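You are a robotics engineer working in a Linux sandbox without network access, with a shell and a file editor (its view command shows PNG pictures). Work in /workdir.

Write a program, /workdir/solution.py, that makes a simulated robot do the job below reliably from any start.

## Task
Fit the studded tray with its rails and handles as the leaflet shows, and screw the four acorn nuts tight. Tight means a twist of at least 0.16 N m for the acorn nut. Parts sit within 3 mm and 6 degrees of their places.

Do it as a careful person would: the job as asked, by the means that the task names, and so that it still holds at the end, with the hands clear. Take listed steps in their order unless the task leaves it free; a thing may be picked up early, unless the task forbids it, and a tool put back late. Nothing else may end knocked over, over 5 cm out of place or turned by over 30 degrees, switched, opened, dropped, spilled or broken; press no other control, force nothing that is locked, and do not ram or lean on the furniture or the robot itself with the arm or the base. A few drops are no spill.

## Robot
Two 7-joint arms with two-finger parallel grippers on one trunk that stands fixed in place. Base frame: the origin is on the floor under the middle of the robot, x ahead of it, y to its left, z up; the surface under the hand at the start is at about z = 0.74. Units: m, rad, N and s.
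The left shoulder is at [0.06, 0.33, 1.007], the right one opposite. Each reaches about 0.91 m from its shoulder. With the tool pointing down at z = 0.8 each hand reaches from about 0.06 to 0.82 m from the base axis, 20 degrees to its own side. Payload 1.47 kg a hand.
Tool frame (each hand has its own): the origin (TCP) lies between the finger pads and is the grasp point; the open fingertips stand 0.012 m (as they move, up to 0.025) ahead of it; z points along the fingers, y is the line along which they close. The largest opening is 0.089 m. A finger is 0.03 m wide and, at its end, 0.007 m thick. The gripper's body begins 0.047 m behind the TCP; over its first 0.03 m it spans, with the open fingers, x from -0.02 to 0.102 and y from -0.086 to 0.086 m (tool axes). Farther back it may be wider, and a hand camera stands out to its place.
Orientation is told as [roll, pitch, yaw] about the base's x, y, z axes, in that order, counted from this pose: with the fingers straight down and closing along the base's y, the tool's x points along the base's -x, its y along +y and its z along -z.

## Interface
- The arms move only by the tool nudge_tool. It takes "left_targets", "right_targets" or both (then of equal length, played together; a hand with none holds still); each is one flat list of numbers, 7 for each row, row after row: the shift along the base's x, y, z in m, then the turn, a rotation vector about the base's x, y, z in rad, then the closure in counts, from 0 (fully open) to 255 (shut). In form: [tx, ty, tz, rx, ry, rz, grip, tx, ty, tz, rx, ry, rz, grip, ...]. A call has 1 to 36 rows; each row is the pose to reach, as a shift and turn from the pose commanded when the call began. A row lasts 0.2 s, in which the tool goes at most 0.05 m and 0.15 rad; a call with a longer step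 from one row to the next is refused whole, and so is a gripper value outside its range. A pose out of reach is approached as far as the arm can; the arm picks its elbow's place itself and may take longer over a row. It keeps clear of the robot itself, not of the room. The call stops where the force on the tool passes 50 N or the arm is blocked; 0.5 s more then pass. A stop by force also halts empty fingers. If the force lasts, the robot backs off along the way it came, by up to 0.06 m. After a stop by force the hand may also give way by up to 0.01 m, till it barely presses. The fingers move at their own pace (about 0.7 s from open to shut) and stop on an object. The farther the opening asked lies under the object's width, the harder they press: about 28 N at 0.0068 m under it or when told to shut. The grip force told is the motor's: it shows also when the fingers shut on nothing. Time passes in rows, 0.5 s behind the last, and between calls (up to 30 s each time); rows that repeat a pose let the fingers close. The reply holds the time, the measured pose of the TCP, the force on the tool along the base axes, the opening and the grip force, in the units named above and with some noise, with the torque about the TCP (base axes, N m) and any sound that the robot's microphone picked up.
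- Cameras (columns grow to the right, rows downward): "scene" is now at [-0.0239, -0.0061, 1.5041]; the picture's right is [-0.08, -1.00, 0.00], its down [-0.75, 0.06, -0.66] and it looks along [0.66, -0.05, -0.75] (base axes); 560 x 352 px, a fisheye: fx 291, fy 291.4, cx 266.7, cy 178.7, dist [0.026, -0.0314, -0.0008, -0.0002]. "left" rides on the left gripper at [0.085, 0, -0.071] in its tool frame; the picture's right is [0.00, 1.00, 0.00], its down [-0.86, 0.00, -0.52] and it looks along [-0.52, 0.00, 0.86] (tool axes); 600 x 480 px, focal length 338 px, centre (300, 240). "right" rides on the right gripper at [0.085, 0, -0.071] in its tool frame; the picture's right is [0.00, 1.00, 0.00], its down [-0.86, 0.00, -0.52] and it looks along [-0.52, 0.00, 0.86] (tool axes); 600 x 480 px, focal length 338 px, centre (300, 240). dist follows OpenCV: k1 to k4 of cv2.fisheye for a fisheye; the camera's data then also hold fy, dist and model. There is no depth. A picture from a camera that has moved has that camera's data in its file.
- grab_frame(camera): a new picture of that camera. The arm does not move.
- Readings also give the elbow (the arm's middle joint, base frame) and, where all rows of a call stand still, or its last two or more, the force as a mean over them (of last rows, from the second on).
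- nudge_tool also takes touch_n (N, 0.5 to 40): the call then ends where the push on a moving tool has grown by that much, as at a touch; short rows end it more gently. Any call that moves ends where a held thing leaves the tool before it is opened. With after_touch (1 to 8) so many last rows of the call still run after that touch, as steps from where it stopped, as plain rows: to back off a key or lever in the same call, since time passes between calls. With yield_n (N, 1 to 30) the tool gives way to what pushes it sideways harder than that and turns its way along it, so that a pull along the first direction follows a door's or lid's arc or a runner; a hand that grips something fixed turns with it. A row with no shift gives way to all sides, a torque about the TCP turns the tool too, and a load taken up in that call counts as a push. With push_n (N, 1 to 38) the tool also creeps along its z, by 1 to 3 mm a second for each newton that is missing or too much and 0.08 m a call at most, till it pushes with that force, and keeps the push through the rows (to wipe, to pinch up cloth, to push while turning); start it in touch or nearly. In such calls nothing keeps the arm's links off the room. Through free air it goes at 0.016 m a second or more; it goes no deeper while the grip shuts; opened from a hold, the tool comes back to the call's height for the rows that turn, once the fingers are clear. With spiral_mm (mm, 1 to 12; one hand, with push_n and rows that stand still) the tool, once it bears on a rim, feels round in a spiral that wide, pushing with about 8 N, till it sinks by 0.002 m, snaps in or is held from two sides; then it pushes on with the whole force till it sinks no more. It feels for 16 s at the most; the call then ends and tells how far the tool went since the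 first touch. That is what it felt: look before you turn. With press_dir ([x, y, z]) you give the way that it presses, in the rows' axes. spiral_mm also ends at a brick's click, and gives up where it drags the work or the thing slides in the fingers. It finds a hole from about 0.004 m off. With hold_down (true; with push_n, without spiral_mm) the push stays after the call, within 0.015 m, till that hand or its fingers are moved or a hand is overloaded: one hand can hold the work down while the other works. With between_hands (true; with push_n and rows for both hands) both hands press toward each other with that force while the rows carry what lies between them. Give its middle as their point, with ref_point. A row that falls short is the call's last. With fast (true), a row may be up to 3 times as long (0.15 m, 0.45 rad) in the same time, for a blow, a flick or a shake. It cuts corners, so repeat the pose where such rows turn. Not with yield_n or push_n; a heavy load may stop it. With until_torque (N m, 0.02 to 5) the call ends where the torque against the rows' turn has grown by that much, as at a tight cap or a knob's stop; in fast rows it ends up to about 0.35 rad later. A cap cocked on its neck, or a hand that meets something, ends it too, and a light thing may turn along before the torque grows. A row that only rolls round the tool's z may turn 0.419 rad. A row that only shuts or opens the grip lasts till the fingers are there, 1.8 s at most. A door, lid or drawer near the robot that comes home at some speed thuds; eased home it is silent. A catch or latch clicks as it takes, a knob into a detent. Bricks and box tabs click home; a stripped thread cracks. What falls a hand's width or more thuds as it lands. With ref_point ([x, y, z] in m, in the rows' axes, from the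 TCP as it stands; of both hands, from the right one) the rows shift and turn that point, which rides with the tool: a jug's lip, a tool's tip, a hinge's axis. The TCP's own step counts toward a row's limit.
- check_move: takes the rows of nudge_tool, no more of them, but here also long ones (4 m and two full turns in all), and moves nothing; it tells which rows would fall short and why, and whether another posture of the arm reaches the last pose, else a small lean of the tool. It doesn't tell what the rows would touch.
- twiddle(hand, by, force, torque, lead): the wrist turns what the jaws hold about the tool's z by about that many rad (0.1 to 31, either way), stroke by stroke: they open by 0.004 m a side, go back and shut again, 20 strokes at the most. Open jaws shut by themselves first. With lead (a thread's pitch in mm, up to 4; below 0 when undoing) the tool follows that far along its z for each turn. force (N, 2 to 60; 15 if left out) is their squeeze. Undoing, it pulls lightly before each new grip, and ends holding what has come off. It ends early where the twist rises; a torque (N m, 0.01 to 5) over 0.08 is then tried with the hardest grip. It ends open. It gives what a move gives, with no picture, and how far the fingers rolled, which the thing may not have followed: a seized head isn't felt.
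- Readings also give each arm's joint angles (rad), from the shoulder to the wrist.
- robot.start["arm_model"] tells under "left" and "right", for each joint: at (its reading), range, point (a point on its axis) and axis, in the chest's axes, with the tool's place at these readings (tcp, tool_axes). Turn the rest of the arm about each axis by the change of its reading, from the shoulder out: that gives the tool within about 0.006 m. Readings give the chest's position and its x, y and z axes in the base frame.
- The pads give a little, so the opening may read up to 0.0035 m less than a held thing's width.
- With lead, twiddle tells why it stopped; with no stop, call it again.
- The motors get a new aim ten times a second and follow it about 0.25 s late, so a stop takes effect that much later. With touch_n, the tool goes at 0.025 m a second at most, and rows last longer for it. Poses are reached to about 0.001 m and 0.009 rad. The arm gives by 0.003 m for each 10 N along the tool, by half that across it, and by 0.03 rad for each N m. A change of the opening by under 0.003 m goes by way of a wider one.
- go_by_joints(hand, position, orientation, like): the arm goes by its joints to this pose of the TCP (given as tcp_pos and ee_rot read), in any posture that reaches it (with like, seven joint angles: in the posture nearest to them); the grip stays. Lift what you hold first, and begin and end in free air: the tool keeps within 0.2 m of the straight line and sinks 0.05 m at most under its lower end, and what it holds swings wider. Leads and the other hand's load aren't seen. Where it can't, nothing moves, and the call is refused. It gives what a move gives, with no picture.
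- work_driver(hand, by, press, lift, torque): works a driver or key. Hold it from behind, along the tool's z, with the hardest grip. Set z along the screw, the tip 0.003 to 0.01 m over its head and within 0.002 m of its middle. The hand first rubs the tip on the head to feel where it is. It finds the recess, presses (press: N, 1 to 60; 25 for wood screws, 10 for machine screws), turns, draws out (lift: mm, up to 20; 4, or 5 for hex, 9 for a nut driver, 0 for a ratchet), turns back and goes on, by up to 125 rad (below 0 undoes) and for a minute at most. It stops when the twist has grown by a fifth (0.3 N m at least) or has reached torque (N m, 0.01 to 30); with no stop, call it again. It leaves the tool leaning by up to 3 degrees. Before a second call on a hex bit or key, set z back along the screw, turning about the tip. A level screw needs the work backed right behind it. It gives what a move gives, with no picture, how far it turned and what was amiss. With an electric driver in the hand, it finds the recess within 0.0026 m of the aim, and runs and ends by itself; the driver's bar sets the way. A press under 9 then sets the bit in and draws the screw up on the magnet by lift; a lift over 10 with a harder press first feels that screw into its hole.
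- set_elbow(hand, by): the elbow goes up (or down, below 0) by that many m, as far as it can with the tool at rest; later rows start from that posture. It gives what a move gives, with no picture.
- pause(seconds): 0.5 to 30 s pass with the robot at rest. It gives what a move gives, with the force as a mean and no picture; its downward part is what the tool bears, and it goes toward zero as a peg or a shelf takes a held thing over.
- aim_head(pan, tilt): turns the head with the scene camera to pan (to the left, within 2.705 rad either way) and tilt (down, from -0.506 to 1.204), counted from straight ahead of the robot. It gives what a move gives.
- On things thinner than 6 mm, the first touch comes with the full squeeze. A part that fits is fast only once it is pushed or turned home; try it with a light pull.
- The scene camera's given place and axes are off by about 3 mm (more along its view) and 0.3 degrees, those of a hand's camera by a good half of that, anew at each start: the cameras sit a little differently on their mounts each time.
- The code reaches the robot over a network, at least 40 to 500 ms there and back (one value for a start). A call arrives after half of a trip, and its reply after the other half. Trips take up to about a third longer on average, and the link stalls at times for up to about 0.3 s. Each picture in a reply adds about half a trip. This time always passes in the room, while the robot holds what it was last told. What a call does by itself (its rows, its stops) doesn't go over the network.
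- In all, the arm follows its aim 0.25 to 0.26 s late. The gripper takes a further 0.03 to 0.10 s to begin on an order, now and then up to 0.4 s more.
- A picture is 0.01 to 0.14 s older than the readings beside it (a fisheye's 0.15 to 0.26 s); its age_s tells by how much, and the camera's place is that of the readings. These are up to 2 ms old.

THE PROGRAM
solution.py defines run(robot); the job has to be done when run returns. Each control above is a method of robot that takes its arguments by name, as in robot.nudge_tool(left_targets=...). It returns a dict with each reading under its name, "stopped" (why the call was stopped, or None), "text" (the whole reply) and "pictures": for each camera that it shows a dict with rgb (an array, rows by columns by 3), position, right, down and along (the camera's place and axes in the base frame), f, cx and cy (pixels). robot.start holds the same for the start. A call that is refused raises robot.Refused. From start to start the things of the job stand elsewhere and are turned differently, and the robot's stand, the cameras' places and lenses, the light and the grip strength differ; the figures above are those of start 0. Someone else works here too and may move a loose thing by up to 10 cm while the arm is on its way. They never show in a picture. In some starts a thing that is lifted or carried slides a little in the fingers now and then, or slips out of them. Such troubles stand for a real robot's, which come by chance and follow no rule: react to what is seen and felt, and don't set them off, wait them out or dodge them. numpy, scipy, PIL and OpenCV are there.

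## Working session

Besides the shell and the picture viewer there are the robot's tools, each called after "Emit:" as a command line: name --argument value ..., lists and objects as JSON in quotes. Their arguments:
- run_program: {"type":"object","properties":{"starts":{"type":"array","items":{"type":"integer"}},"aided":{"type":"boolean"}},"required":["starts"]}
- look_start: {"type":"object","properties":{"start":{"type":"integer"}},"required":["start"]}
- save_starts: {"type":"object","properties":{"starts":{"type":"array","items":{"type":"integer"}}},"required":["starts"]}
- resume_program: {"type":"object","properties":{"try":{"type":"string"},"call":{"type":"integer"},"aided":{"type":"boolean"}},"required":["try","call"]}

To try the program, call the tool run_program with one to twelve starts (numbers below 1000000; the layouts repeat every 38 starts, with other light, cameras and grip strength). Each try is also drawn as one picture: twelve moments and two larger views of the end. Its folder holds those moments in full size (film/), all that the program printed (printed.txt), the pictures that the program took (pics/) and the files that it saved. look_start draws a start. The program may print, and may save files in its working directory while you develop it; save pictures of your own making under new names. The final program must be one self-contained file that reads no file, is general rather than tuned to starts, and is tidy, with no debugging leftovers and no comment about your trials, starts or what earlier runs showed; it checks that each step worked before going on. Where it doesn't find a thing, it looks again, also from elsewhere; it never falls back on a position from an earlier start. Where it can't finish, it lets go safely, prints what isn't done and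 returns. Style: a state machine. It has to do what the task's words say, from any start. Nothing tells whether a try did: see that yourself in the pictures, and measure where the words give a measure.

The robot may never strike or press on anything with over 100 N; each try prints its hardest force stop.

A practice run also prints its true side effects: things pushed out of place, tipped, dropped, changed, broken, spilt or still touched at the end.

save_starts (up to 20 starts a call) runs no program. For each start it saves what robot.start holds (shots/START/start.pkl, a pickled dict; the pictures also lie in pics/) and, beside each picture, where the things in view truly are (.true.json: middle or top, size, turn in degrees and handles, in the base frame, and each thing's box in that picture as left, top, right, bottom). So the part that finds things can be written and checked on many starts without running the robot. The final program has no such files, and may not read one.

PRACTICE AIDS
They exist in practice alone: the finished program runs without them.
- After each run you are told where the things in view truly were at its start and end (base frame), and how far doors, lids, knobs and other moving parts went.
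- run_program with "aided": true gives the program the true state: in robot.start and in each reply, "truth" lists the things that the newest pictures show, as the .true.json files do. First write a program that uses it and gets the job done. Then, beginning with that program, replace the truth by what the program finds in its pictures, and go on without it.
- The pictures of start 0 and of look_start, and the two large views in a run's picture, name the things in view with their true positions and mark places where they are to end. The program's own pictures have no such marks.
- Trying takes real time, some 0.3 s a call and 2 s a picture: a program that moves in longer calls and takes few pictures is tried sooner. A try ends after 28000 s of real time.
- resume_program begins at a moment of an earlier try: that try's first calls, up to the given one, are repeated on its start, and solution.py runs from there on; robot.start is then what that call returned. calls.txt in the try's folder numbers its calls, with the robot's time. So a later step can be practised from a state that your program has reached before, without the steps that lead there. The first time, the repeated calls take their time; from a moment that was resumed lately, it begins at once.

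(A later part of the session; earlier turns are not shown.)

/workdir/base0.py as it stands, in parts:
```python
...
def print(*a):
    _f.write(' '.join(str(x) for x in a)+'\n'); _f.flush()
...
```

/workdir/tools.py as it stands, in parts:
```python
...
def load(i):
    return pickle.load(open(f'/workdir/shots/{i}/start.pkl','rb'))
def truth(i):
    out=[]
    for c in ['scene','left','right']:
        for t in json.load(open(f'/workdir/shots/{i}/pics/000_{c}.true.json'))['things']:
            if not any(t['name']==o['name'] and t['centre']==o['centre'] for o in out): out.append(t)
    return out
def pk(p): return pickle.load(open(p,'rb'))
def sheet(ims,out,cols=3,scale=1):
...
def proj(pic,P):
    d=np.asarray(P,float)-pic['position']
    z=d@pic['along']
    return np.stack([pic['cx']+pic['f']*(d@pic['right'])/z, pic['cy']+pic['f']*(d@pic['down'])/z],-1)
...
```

Emit:
run_program --starts '[1,8,22,31]' --aided true

```text
start 1: the program ran to its end; ended at 107 s after 58 calls; force stops 0; side effects: none; picture: runs/011_start1/film.png
truly, at the start (base frame, m): studded tray middle [0.509, 0.102, 0.784], turned 89.0 degrees; brass baluster middle [0.362, 0.261, 0.749], turned -91.0 degrees; brass baluster middle [0.539, 0.264, 0.766], turned -96.0 degrees; brass baluster middle [0.365, 0.333, 0.754], turned 152.0 degrees; brass baluster middle [0.58, 0.279, 0.766], turned -134.0 degrees; side rail middle [0.683, 0.08, 0.764], turned -90.0 degrees; arched handle middle [0.47, 0.435, 0.771], turned 49.0 degrees; side rail middle [0.727, 0.08, 0.764], turned -90.0 degrees; arched handle middle [0.673, -0.131, 0.777], turned 179.0 degrees; acorn nut middle [0.659, -0.254, 0.752], turned -148.0 degrees; acorn nut middle [0.566, -0.254, 0.752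], turned -172.0 degrees; acorn nut middle [0.516, -0.26, 0.755], turned 169.0 degrees; acorn nut middle [0.569, -0.076, 0.767], turned 28.0 degrees; green work board middle [0.565, 0.08, 0.75], turned -90.0 degrees; tumbler middle [0.625, -0.282, 0.769], turned -90.0 degrees; unfinished tray middle [0.775, 0.575, 0.761], turned -150.0 degrees
truly, at the end (base frame, m): studded tray middle [0.509, 0.102, 0.784], turned 89.0 degrees; brass baluster middle [0.362, 0.261, 0.749], turned -91.0 degrees; brass baluster middle [0.539, 0.264, 0.766], turned -96.0 degrees; brass baluster middle [0.365, 0.333, 0.754], turned 152.0 degrees; brass baluster middle [0.58, 0.279, 0.766], turned -134.0 degrees; side rail middle [0.683, 0.08, 0.764], turned -90.0 degrees; arched handle middle [0.47, 0.435, 0.771], turned 49.0 degrees; side rail middle [0.727, 0.08, 0.764], turned -90.0 degrees; arched handle middle [0.673, -0.131, 0.777], turned 179.0 degrees; acorn nut middle [0.566, -0.254, 0.752], turned -172.0 degrees; acorn nut middle [0.516, -0.26, 0.755], turned 169.0 degrees; acorn nut middle [0.569, -0.076, 0.767], turned 28.0 degrees; brown carton left bottom flap middle [0.438, -0.59, 0.748], turned to 0.0 degrees (shut 90.0, open 0.0); brown carton front bottom flap middle [0.434, -0.62, 0.742], turned to 0.0 degrees (shut 90.0, open 0.0); brown carton left wall middle [0.515, -0.59, 0.748], turned to 2.0 degrees (shut 90.0, open 0.0); brown carton middle [0.515, -0.62, 0.742], turned -90.0 degrees
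truly, parts that move: brown carton left bottom flap turns from 90 (shut) to 0 (open) degrees: 0 at the start, 0 to 0 on the way, 0 at the end; brown carton front bottom flap turns from 90 (shut) to 0 (open) degrees: 0 at the start, 0 to 0 on the way, 0 at the end; brown carton left wall turns from 90 (shut) to 0 (open) degrees: 2 at the start, 2 to 2 on the way, 2 at the end

start 8: the program ran to its end; ended at 134 s after 71 calls; force stops 0; side effects: none; picture: runs/011_start8/film.png
truly, at the start (base frame, m): studded tray middle [0.449, 0.085, 0.784], turned -6.0 degrees; brass baluster middle [0.691, 0.302, 0.766], turned 141.0 degrees; brass baluster middle [0.362, 0.287, 0.766], turned -22.0 degrees; brass baluster middle [0.345, 0.379, 0.766], turned -115.0 degrees; brass baluster middle [0.482, 0.449, 0.754], turned -9.0 degrees; side rail middle [0.633, 0.13, 0.764], turned -90.0 degrees; arched handle middle [0.498, 0.294, 0.777], turned -126.0 degrees; side rail middle [0.677, 0.13, 0.764], turned -90.0 degrees; arched handle middle [0.66, -0.182, 0.748], turned -168.0 degrees; acorn nut middle [0.643, -0.11, 0.767], turned -16.0 degrees; acorn nut middle [0.448, -0.072, 0.767], turned -81.0 degrees; acorn nut middle [0.516, -0.096, 0.767], turned 14.0 degrees; acorn nut middle [0.692, -0.061, 0.767], turned 47.0 degrees; tumbler middle [0.575, -0.232, 0.769], turned -90.0 degrees; green work board middle [0.515, 0.13, 0.75], turned -90.0 degrees; tumbler middle [0.575, -0.313, 0.769], turned -90.0 degrees
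truly, at the end (base frame, m): studded tray middle [0.449, 0.085, 0.784], turned -6.0 degrees; brass baluster middle [0.691, 0.302, 0.766], turned 141.0 degrees; brass baluster middle [0.362, 0.287, 0.766], turned -22.0 degrees; brass baluster middle [0.345, 0.379, 0.766], turned -115.0 degrees; brass baluster middle [0.482, 0.449, 0.754], turned -9.0 degrees; side rail middle [0.633, 0.13, 0.764], turned -90.0 degrees; arched handle middle [0.498, 0.294, 0.777], turned -126.0 degrees; side rail middle [0.677, 0.13, 0.764], turned -90.0 degrees; arched handle middle [0.66, -0.182, 0.748], turned -168.0 degrees; acorn nut middle [0.643, -0.11, 0.767], turned -16.0 degrees; acorn nut middle [0.448, -0.072, 0.767], turned -81.0 degrees; acorn nut middle [0.516, -0.096, 0.767], turned 14.0 degrees; brown carton left bottom flap middle [0.388, -0.54, 0.748], turned to 0.0 degrees (shut 90.0, open 0.0); brown carton front bottom flap middle [0.384, -0.57, 0.742], turned to 0.0 degrees (shut 90.0, open 0.0); brown carton left wall middle [0.465, -0.54, 0.748], turned to 2.0 degrees (shut 90.0, open 0.0); brown carton middle [0.465, -0.57, 0.742], turned -90.0 degrees
truly, parts that move: brown carton left bottom flap turns from 90 (shut) to 0 (open) degrees: 0 at the start, 0 to 0 on the way, 0 at the end; brown carton front bottom flap turns from 90 (shut) to 0 (open) degrees: 0 at the start, 0 to 0 on the way, 0 at the end; brown carton left wall turns from 90 (shut) to 0 (open) degrees: 2 at the start, 2 to 2 on the way, 2 at the end

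start 22: the program ran to its end; ended at 136 s after 58 calls; force stops 0; side effects: none; picture: runs/011_start22/film.png
truly, at the start (base frame, m): studded tray middle [0.635, -0.07, 0.784], turned -90.0 degrees; brass baluster middle [0.459, 0.048, 0.749], turned -91.0 degrees; brass baluster middle [0.824, 0.138, 0.766], turned 9.0 degrees; brass baluster middle [0.46, 0.093, 0.749], turned -90.0 degrees; brass baluster middle [0.603, 0.257, 0.754], turned 9.0 degrees; side rail middle [0.783, -0.07, 0.764], turned -90.0 degrees; arched handle middle [0.539, 0.147, 0.776], turned -177.0 degrees; side rail middle [0.827, -0.07, 0.764], turned -90.0 degrees; arched handle middle [0.597, -0.335, 0.772], turned 71.0 degrees; acorn nut middle [0.46, -0.217, 0.752], turned 90.0 degrees; acorn nut middle [0.501, -0.057, 0.767], turned 104.0 degrees; acorn nut middle [0.493, -0.321, 0.767], turned -85.0 degrees; acorn nut middle [0.533, -0.394, 0.755], turned 100.0 degrees; green work board middle [0.665, -0.07, 0.75], turned -90.0 degrees
truly, at the end (base frame, m): studded tray middle [0.635, -0.07, 0.784], turned -90.0 degrees; brass baluster middle [0.459, 0.048, 0.749], turned -91.0 degrees; brass baluster middle [0.824, 0.138, 0.766], turned 9.0 degrees; brass baluster middle [0.46, 0.093, 0.749], turned -90.0 degrees; side rail middle [0.783, -0.07, 0.764], turned -90.0 degrees; arched handle middle [0.539, 0.147, 0.776], turned -177.0 degrees; side rail middle [0.827, -0.07, 0.764], turned -90.0 degrees; arched handle middle [0.597, -0.335, 0.772], turned 71.0 degrees; acorn nut middle [0.46, -0.217, 0.752], turned 90.0 degrees; acorn nut middle [0.501, -0.057, 0.767], turned 104.0 degrees; acorn nut middle [0.493, -0.321, 0.767], turned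 -85.0 degrees; acorn nut middle [0.533, -0.394, 0.755], turned 100.0 degrees; wing nut middle [0.503, 0.675, 0.753], turned -90.0 degrees; brown carton left bottom flap middle [0.538, -0.74, 0.748], turned to 0.0 degrees (shut 90.0, open 0.0); clamp strap middle [0.503, 0.77, 0.746], turned -90.0 degrees; brown carton front bottom flap middle [0.534, -0.77, 0.742], turned to 0.0 degrees (shut 90.0, open 0.0)
truly, parts that move: brown carton left bottom flap turns from 90 (shut) to 0 (open) degrees: 0 at the start, 0 to 0 on the way, 0 at the end; brown carton front bottom flap turns from 90 (shut) to 0 (open) degrees: 0 at the start, 0 to 0 on the way, 0 at the end

start 31: the program ran to its end; ended at 123 s after 69 calls; force stops 0; side effects: none; picture: runs/011_start31/film.png
truly, at the start (base frame, m): studded tray middle [0.435, 0.03, 0.784], turned -90.0 degrees; brass baluster middle [0.318, 0.152, 0.766], turned -52.0 degrees; brass baluster middle [0.511, 0.232, 0.766], turned 6.0 degrees; brass baluster middle [0.292, 0.089, 0.766], turned -54.0 degrees; brass baluster middle [0.321, 0.384, 0.754], turned 123.0 degrees; side rail middle [0.583, 0.03, 0.764], turned -90.0 degrees; arched handle middle [0.343, 0.271, 0.777], turned -114.0 degrees; side rail middle [0.627, 0.03, 0.764], turned -90.0 degrees; arched handle middle [0.435, -0.16, 0.777], turned 0.0 degrees; acorn nut middle [0.59, -0.188, 0.767], turned -6.0 degrees; acorn nut middle [0.597, -0.296, 0.755], turned -174.0 degrees; acorn nut middle [0.523, -0.258, 0.767], turned 59.0 degrees; acorn nut middle [0.312, -0.213, 0.767], turned 95.0 degrees; tumbler middle [0.525, -0.332, 0.769], turned -90.0 degrees; tumbler middle [0.606, -0.333, 0.769], turned -91.0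 degrees; green work board middle [0.465, 0.03, 0.75], turned -90.0 degrees
truly, at the end (base frame, m): studded tray middle [0.435, 0.03, 0.784], turned -90.0 degrees; brass baluster middle [0.318, 0.152, 0.766], turned -52.0 degrees; brass baluster middle [0.511, 0.232, 0.766], turned 6.0 degrees; brass baluster middle [0.292, 0.089, 0.766], turned -54.0 degrees; brass baluster middle [0.321, 0.384, 0.754], turned 123.0 degrees; side rail middle [0.583, 0.03, 0.764], turned -90.0 degrees; arched handle middle [0.343, 0.271, 0.777], turned -114.0 degrees; side rail middle [0.627, 0.03, 0.764], turned -90.0 degrees; arched handle middle [0.435, -0.16, 0.777], turned 0.0 degrees; acorn nut middle [0.59, -0.188, 0.767], turned -6.0 degrees; acorn nut middle [0.597, -0.296, 0.755], turned -174.0 degrees; acorn nut middle [0.523, -0.258, 0.767], turned 59.0 degrees; acorn nut middle [0.312, -0.213, 0.767], turned 95.0 degrees; brown carton left bottom flap middle [0.338, -0.64, 0.748], turned to 0.0 degrees (shut 90.0, open 0.0); brown carton left wall middle [0.415, -0.64, 0.748], turned to 2.0 degrees (shut 90.0, open 0.0); brown carton front bottom flap middle [0.334, -0.67, 0.742], turned to 0.0 degrees (shut 90.0, open 0.0)
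truly, parts that move: brown carton left bottom flap turns from 90 (shut) to 0 (open) degrees: 0 at the start, 0 to 0 on the way, 0 at the end; brown carton left wall turns from 90 (shut) to 0 (open) degrees: 2 at the start, 2 to 2 on the way, 2 at the end; brown carton front bottom flap turns from 90 (shut) to 0 (open) degrees: 0 at the start, 0 to 0 on the way, 0 at the end
```

```bash
cd /workdir; ls runs; tail -qn1 runs/01[1-4]*/log.txt; cut -c1-250 runs/*start22/log.txt | sed -E 's/  +/ /g; s/^(....)[^]]*\]( left| right)/\1\2/'
```

```text
003_start0
004_start0
005_start0
006_start0
007_start0
008_start0
009_start0
010_start0
011_start1
011_start22
011_start31
011_start8
real 166.63837313652039
real 194.87505674362183
real 199.43265509605408
real 202.29978609085083
survey left True err 0.0022 ease 1.00 st 0.516 tw 1.54 [ 0.222 0.178 -0.091 1.71 0.332 1.229 -1.543] elbow [-0.003 -0.006 0.001] 12.8 []
survey left True err 0.0018 ease 0.86 st 0.595 tw -2.12 [ 0.744 0.585 -0.478 1.227 -0.054 1.244 1.972] elbow [-0.015 -0.035 -0.004] 20.8 []
survey left True err 0.0016 ease 1.00 st 0.494 tw -0.48 [ 0.625 0.119 -0.248 1.81 -0.131 0.897 0.449] elbow [-0.002 -0.006 0. ] 25.6 []
tray left True err 0.0022 ease 0.88 st 0.537 tw -2.30 [ 0.887 0.546 -0.353 1.593 0.264 0.794 2.145] elbow [-0.02 -0.032 -0.002] 30.3 []
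tray left True err 0.0015 ease 1.00 st 0.569 tw -1.21 [ 0.869 0.7 -0.197 1.414 -0.169 0.883 1.119] elbow [-0.014 -0.015 -0.002] 34.9 []
tray left True err 0.0003 ease 1.00 st 0.548 tw 0.58 [ 0.443 0.565 0.216 1.529 -0.155 0.817 -0.492] elbow [ 0.015 0.019 -0.002] 39.3 []
tray left True err 0.0009 ease 0.69 st 0.603 tw 1.76 [ 0.534 0.787 0.346 1.147 -0.518 1.216 -1.648] elbow [ 0.021 0.025 -0.003] 43.7 []
tray no view
brass baluster[0.459, 0.048, 0.749] no view
brass baluster[0.459, 0.048, 0.749] no view
brass baluster[0.46, 0.093, 0.749] no view
brass baluster[0.46, 0.093, 0.749] no view
acor left True err 0.0017 ease 1.00 st 0.525 tw 0.80 [ 0.476 0.499 0.298 1.655 -0.175 1.012 -0.686] elbow [ 0.021 0.022 -0.002] 47.6 []
acor left True err 0.0024 ease 1.00 st 0.525 tw -0.80 [ 0.681 0.476 0.042 1.672 -0.023 0.993 0.812] elbow [0.003 0.002 0.002] 52.4 []
arch left True err 0.0019 ease 1.00 st 0.455 tw -0.80 [ 0.457 0.237 -0.103 1.988 0.033 0.916 0.766] elbow [ 0.001 -0.005 -0. ] 55.6 []
arch left True err 0.0023 ease 1.00 st 0.455 tw 0.80 [ 0.298 0.229 0.075 2.002 -0.023 0.911 -0.775] elbow [-0.003 0.005 -0.001] 60.2 []
brass baluster[0.603, 0.257, 0.754] no view
brass baluster[0.603, 0.257, 0.754] no view
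bras left True err 0.0018 ease 0.20 st 0.552 tw -0.40 [ 0.384 0.726 -0.168 1.51 0.225 0.417 0.26 ] elbow [-0.004 -0.024 -0.002] 64.7 []
bras left True err 0.0015 ease 0.20 st 0.552 tw 0.40 [ 0.25 0.728 -0.002 1.504 0. 0.412 -0.401] elbow [-0.003 -0.001 -0.003] 68.2 []
survey right True err 0.0019 ease 1.00 st 0.520 tw -1.79 [ 1.941 -0.469 -1.836 1.698 -0.161 1.29 -1.461] elbow [-0.003 -0.102 -0.021] 76.2 []
survey right True err 0.0021 ease 1.00 st 0.553 tw 1.99 [ 2.766 -0.487 -2.325 1.484 -0.74 1.253 2.18 ] elbow [ 0.02 -0.063 -0.012] 84.1 []
survey right True err 0.0004 ease 1.00 st 0.460 tw 0.15 [ 1.878 0.066 -1.78 1.976 0.031 0.827 0.091] elbow [-0.006 0.017 -0.001] 88.8 []
tray right True err 0.0021 ease 1.00 st 0.571 tw 2.11 [ 2.976 -0.778 -2.258 1.349 -0.597 1.29 2.436] elbow [ 0.042 -0.081 -0.032] 93.5 []
tray right True err 0.0024 ease 1.00 st 0.485 tw 1.08 [ 2.819 -0.703 -2.094 1.799 -1.037 1.007 1.466] elbow [ 0.067 -0.106 -0.041] 97.9 []
tray right True err 0.0010 ease 1.00 st 0.580 tw -0.77 [ 2.885 -1.016 -1.899 1.26 -0.935 1.473 -0.326] elbow [ 0.07 -0.109 -0.068] 102.4 []
tray right True err 0.0016 ease 1.00 st 0.519 tw -1.89 [ 2.772 -0.974 -1.758 1.611 -1.216 1.421 -1.431] elbow [ 0.106 -0.134 -0.087] 106.8 []
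tray right True err 0.0011 ease 0.52 st 0.554 tw -2.44 [ 2.531 -1.3 -1.676 1.449 -0.974 1.295 -1.684] elbow [ 0.054 -0.17 -0.133] 110.0 []
acorn nut[0.46, -0.217, 0.752] no view
acorn nut[0.46, -0.217, 0.752] no view
acor right True err 0.0012 ease 1.00 st 0.376 tw -0.80 [ 1.674 -0.735 -1.508 2.258 -0.841 1.114 -0.18 ] elbow [ 0.018 -0.188 -0.072] 114.6 []
acor right True err 0.0008 ease 1.00 st 0.376 tw 0.80 [ 1.651 -0.36 -1.583 2.29 -0.463 0.902 1.147] elbow [ 0.007 -0.099 -0.017] 119.2 []
acorn nut[0.533, -0.394, 0.755] no view
acorn nut[0.533, -0.394, 0.755] no view
arch right True err 0.0020 ease 1.00 st 0.478 tw -0.80 [ 2.082 -0.827 -1.81 1.824 -0.857 1.225 -0.25 ] elbow [ 0.014 -0.169 -0.074] 123.8 []
arch right True err 0.0014 ease 1.00 st 0.478 tw 0.80 [ 2.192 -0.597 -2.032 1.859 -0.611 1.082 1.21 ] elbow [ 0.004 -0.119 -0.034] 128.5 []
real 194.87505674362183
```

```bash
cd /workdir; cat >> tools.py <<'EOF'
def dataset(path):
    D=pk(path)
    for d in D: d['pic']['rgb']=cv2.imdecode(d['pic']['rgb'],1)
    return D
EOF
python -c "
from tools import *
D=dataset('runs/011_start8/data.pkl')
sheet([d['pic']['rgb'] for d in D if d['tag']=='survey'],'tmp/a.png',3)
"
```

```text
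(no output)
```

View /workdir/tmp/a.png

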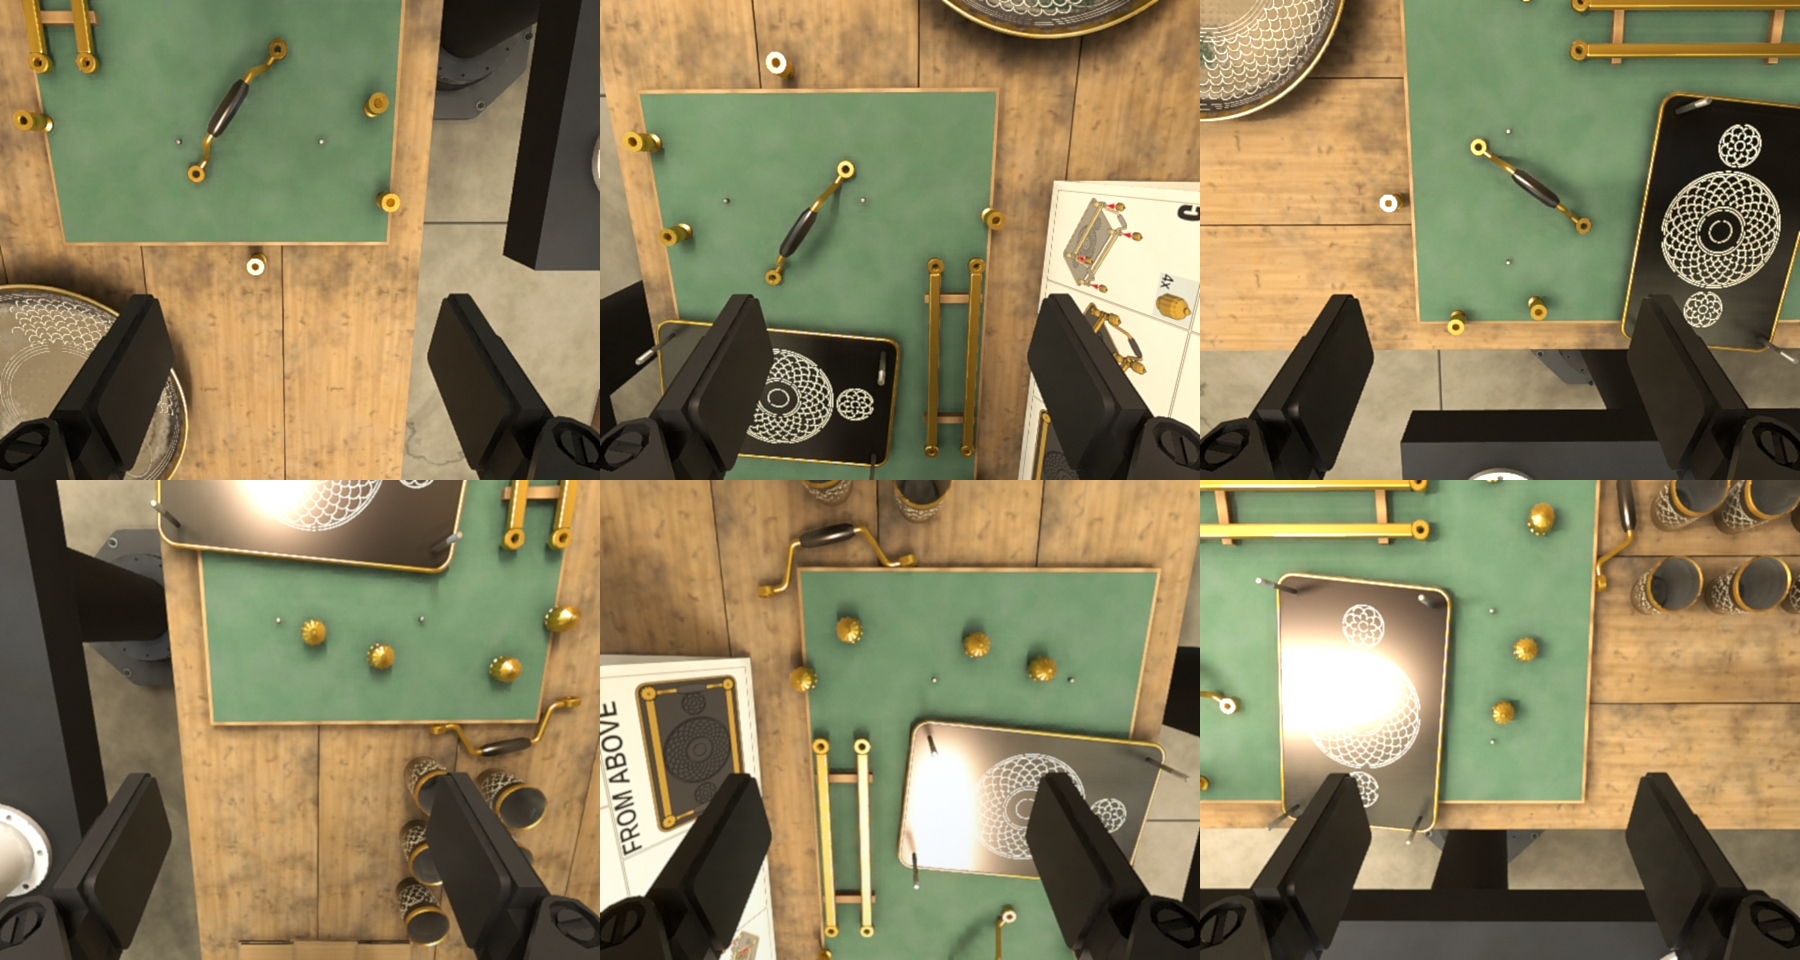

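```bash
cd /workdir; cat > tmp/c1.py <<'EOF'
import sys; sys.path.insert(0,'/workdir')
from tools import *
import collections
rows=[]
for i in range(0,38,2):
    s=load(i); T=truth(i)
    for h in ['left','right']:
        pic=s['pictures'][h]; im=pic['rgb'].astype(float)
        rl=[t for t in T if t['name']=='side rail']; bc=np.array([rl[0]['centre'][0]-0.118,rl[0]['centre'][1],0.752])
        def samp(P):
            q=np.round(proj(pic,P)).astype(int).reshape(-1,2); ok=(q[:,0]>=0)&(q[:,0]<600)&(q[:,1]>=0)&(q[:,1]<290)
            return im[q[ok,1],q[ok,0]]
        sg=1 if h=='left' else -1
        g=np.random.rand(500,2)
        wood=samp(np.c_[bc[0]-0.2+g[:,0]*0.15,bc[1]+sg*(0.31+g[:,1]*0.1),np.full(500,0.74)])
        green=samp(np.c_[bc[0]-0.17+g[:,0]*0.2,bc[1]+sg*(0.16+g[:,1]*0.13),np.full(500,0.752)])
        br=np.vstack([samp(np.array(t['centre'])+(np.random.rand(40,3)-.5)*0.008) for t in T if t['name'] in('acorn nut','brass baluster')])
        if len(wood)<20 or len(br)<20 or len(green)<20: continue
        f=lambda c:(np.log((c[:,0]+4)/(c[:,1]+4)),np.log((c[:,1]+4)/(c[:,2]+4)))
        print(i,h[0],'wood',np.median(wood,0).astype(int),'rg %.2f gb %.2f %.2f'%(np.median(f(wood)[0]),np.median(f(wood)[1]),np.percentile(f(wood)[1],90)),'green',np.median(green,0).astype(int),'brass',np.median(br,0).astype(int),'rg %.2f gb %.2f %.2f'%(np.median(f(br)[0]),np.percentile(f(br)[1],15),np.median(f(br)[1])))
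EOF
python tmp/c1.py; python -c "
from tools import *
ims=[]
for st,ks in ((8,(2,)),(1,None),(31,None),(22,None)):
    D=dataset('runs/011_start%d/data.pkl'%st)
    S=[d for d in D if d['tag']=='survey']; d=S[{8:4,1:4,31:3,22:0}[st]]
    im=d['pic']['rgb'].astype(np.float32)
    gb=np.log((im[...,1]+6)/(im[...,2]+6)); rg=np.log((im[...,0]+6)/(im[...,1]+6))
    ims+=[d['pic']['rgb'][:330],np.clip((gb+0.3*np.minimum(rg,0)*3)*170,0,255).astype(np.uint8)[:330]]
sheet(ims,'tmp/a.png',4,0.8)
"
```

```text
0 l wood [229 174 116] rg 0.27 gb 0.38 0.42 green [132 155 116] brass [192 148  55] rg 0.27 gb 0.07 0.94
0 r wood [166 132  92] rg 0.23 gb 0.37 0.41 green [108 132 102] brass [191 156  62] rg 0.20 gb 0.39 0.87
2 l wood [232 178 115] rg 0.26 gb 0.42 0.45 green [130 156 114] brass [225 172  65] rg 0.25 gb 0.50 0.92
2 r wood [168 127  83] rg 0.28 gb 0.44 0.50 green [115 134  98] brass [179 134  45] rg 0.30 gb 0.71 1.01
4 l wood [183 143  96] rg 0.24 gb 0.38 0.42 green [102 126  94] brass [170 128  45] rg 0.29 gb 0.78 1.00
4 r wood [185 140  89] rg 0.28 gb 0.43 0.46 green [114 138 102] brass [223 177  75] rg 0.22 gb 0.61 0.83
6 l wood [203 152  99] rg 0.28 gb 0.41 0.45 green [115 135  98] brass [118  91  23] rg 0.22 gb 0.68 1.24
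6 r wood [162 126  81] rg 0.24 gb 0.41 0.45 green [ 99 123  93] brass [219 182  81] rg 0.19 gb 0.39 0.77
8 l wood [214 167 109] rg 0.24 gb 0.41 0.44 green [125 153 110] brass [206 163  67] rg 0.24 gb 0.36 0.88
8 r wood [185 146  94] rg 0.24 gb 0.42 0.45 green [117 143 106] brass [237 203  97] rg 0.16 gb 0.22 0.77
10 l wood [183 146  99] rg 0.22 gb 0.37 0.42 green [104 132 102] brass [168 124  45] rg 0.28 gb 0.82 0.97
10 r wood [168 133  89] rg 0.22 gb 0.38 0.52 green [104 133 101] brass [213 170  68] rg 0.20 gb 0.62 0.89
12 l wood [186 142  94] rg 0.27 gb 0.40 0.43 green [100 121  90] brass [141  91  31] rg 0.33 gb 0.06 0.87
12 r wood [175 135  92] rg 0.24 gb 0.37 0.42 green [107 131  96] brass [237 192  82] rg 0.18 gb 0.37 0.80
14 l wood [207 163 111] rg 0.23 gb 0.37 0.40 green [116 145 112] brass [184 135  49] rg 0.28 gb 0.83 0.99
14 r wood [181 139  90] rg 0.26 gb 0.41 0.46 green [107 130  94] brass [211 161  63] rg 0.30 gb 0.42 0.96
16 l wood [163 129  86] rg 0.22 gb 0.38 0.43 green [ 93 119  91] brass [180 140  53] rg 0.26 gb 0.81 0.94
16 r wood [143 116  82] rg 0.20 gb 0.33 0.37 green [ 78 100  75] brass [151 118  42] rg 0.23 gb 0.83 0.96
18 l wood [168 137  94] rg 0.20 gb 0.36 0.56 green [100 131 101] brass [136 100  30] rg 0.26 gb 0.77 1.08
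18 r wood [159 127  84] rg 0.22 gb 0.38 0.43 green [ 98 126  97] brass [168 128  47] rg 0.19 gb 0.46 0.94
20 l wood [198 149  99] rg 0.27 gb 0.39 0.43 green [120 145 110] brass [209 149  55] rg 0.32 gb 0.58 0.96
20 r wood [194 149  97] rg 0.26 gb 0.40 0.46 green [111 133  98] brass [238 192  82] rg 0.22 gb 0.59 0.82
22 l wood [164 128  82] rg 0.24 gb 0.42 0.47 green [ 92 112  81] brass [171 133  46] rg 0.24 gb 0.66 0.98
22 r wood [178 138  91] rg 0.25 gb 0.39 0.49 green [107 130  95] brass [199 156  59] rg 0.24 gb 0.53 0.94
24 l wood [176 139  94] rg 0.23 gb 0.36 0.42 green [104 129  97] brass [177 136  54] rg 0.24 gb 0.59 0.86
24 r wood [155 125  86] rg 0.20 gb 0.35 0.39 green [ 99 130 103] brass [216 190  88] rg 0.14 gb 0.37 0.73
26 l wood [186 141  91] rg 0.27 gb 0.42 0.45 green [105 125  90] brass [109  85  24] rg 0.21 gb 0.06 1.13
26 r wood [161 119  74] rg 0.29 gb 0.44 0.49 green [ 93 110  80] brass [221 170  77] rg 0.23 gb 0.39 0.79
28 l wood [175 138  90] rg 0.23 gb 0.40 0.43 green [ 95 120  89] brass [169 121  35] rg 0.32 gb 0.53 1.11
28 r wood [192 153 103] rg 0.22 gb 0.37 0.41 green [102 126  93] brass [190 149  54] rg 0.26 gb 0.76 0.97
30 l wood [190 151 103] rg 0.22 gb 0.37 0.40 green [106 134 101] brass [166 129  43] rg 0.30 gb 0.60 1.05
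30 r wood [174 140  94] rg 0.21 gb 0.38 0.41 green [ 98 127  98] brass [177 136  46] rg 0.27 gb 0.95 1.02
32 l wood [141 108  71] rg 0.25 gb 0.40 0.43 green [78 96 72] brass [142 103  33] rg 0.31 gb 0.50 1.03
32 r wood [117  93  62] rg 0.21 gb 0.36 0.92 green [73 93 72] brass [186 148  54] rg 0.24 gb 0.58 0.93
34 l wood [180 141  92] rg 0.23 gb 0.41 0.44 green [103 127  93] brass [124  90  26] rg 0.32 gb 0.08 1.10
34 r wood [148 116  77] rg 0.23 gb 0.40 0.48 green [100 127  96] brass [204 166  75] rg 0.19 gb 0.26 0.82
36 l wood [148 113  66] rg 0.27 gb 0.50 0.54 green [ 82 100  67] brass [168 127  44] rg 0.28 gb 0.49 1.02
36 r wood [165 122  75] rg 0.29 gb 0.47 0.50 green [ 97 114  77] brass [154 104  28] rg 0.35 gb 0.94 1.21
```

View /workdir/tmp/a.png

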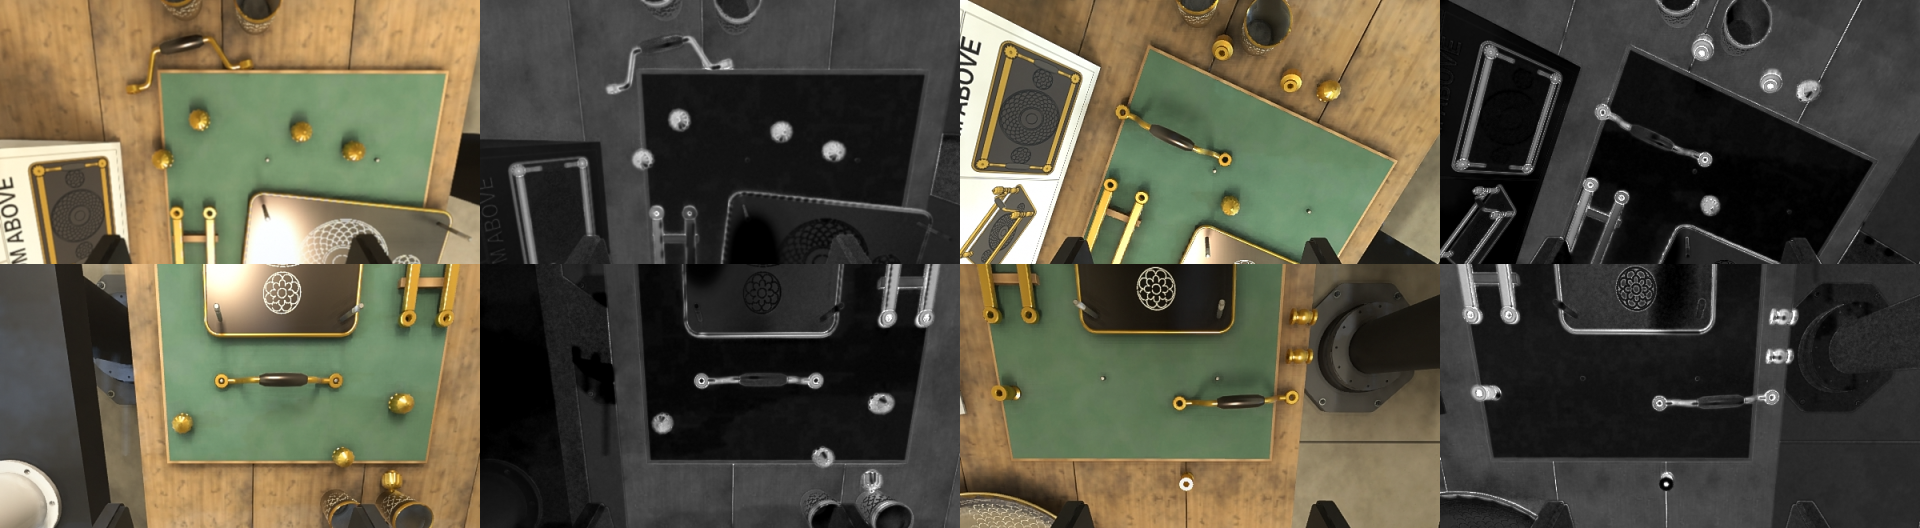

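```bash
cd /workdir; cat > tmp/c2.py <<'EOF'
import sys; sys.path.insert(0,'/workdir')
from tools import *
from scipy.optimize import minimize
D=dataset('runs/011_start31/data.pkl')
V=[d for d in D if d['tag']=='tray']
c=np.array([0.435,0.03,0.763]); px=0.0002
a,b=np.meshgrid(np.arange(-0.15,0.15,px),np.arange(-0.1,0.1,px))
P=c+np.stack([b,a,0*a],-1)
def samp(pic,P):
    q=proj(pic,P).astype(np.float32); return cv2.remap(pic['rgb'],q[...,0],q[...,1],cv2.INTER_CUBIC)
pic=V[1]['pic']; O=samp(pic,P); Image.fromarray(O).save('tmp/a.png')
th=np.linspace(0,2*np.pi,360,endpoint=False)
for d in V[:5]:
  pic=d['pic']
  for cy,rmax in ((0,0.07),(0.088,0.026),(-0.088,0.026)):
    r=np.arange(0.004,rmax,0.0001)
    def prof(x):
        P=c+[x[0]*1e-3,cy+x[1]*1e-3,0]+np.stack([np.outer(np.cos(th),r),np.outer(np.sin(th),r),np.zeros((360,len(r)))],-1)
        return np.median(samp(pic,P)[...,2].astype(float),0)
    best=min(((-np.square(np.diff(prof((x,y)))).sum(),x,y) for x in np.arange(-4,4.1,0.5) for y in np.arange(-4,4.1,0.5)))
    x=minimize(lambda x:-np.square(np.diff(prof(x))).sum(),best[1:],method='Nelder-Mead',options=dict(initial_simplex=np.array(best[1:])+[[0,0],[.3,0],[0,.3]],xatol=0.02)).x
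    p=cv2.GaussianBlur(prof(x)[None],(0,0),1.5)[0]
    pk_=[i for i in range(5,len(p)-5) if p[i]==p[i-5:i+6].max() and p[i]>np.median(p)+25]
    print(cy,np.round(x,2),np.round(r[pk_]*1e3,1))
EOF
python tmp/c2.py
```

```text
0 [-1.89 -0.63] [12.  24.1 27.1 34.8 41.3 47.8 54.3 60.8 62.7 65.2]
0.088 [-1.89  3.75] [ 5.  13.2 19.6 21.6]
-0.088 [-1.9  -4.85] [ 5.  13.1 19.5 21.6]
0 [-0.72  1.21] [12.  24.1 27.1 34.8 41.4 47.9 54.5 61.  62.8 65.3]
0.088 [-3.5   4.29] []
-0.088 [-0.55 -3.21] [ 5.  13.2 19.7 21.6]
0 [0.96 0.51] [10.3 12.  24.  27.1 35.  62.7 65.2]
0.088 [4.02 3.97] []
-0.088 [ 0.99 -3.92] [ 5.  13.2 19.7 21.6]
0 [ 1.06 -1.33] [12.1 24.1 27.1 34.8 41.4 47.9 54.4 61.  62.8 65.3]
0.088 [0.77 2.87] [ 5.  13.2 19.7 21.5]
-0.088 [1.5 4.3] [11.5]
0 [-1.29  1.1 ] [12.1 24.1 27.1 32.1 33.1 35.  38.5 39.1 41.6 48.1 54.6 61.1 62.8 65.3]
0.088 [ 2.49 -3.05] [22.4]
-0.088 [-1.54 -3.29] [ 5.  13.2 19.7 21.6]
```

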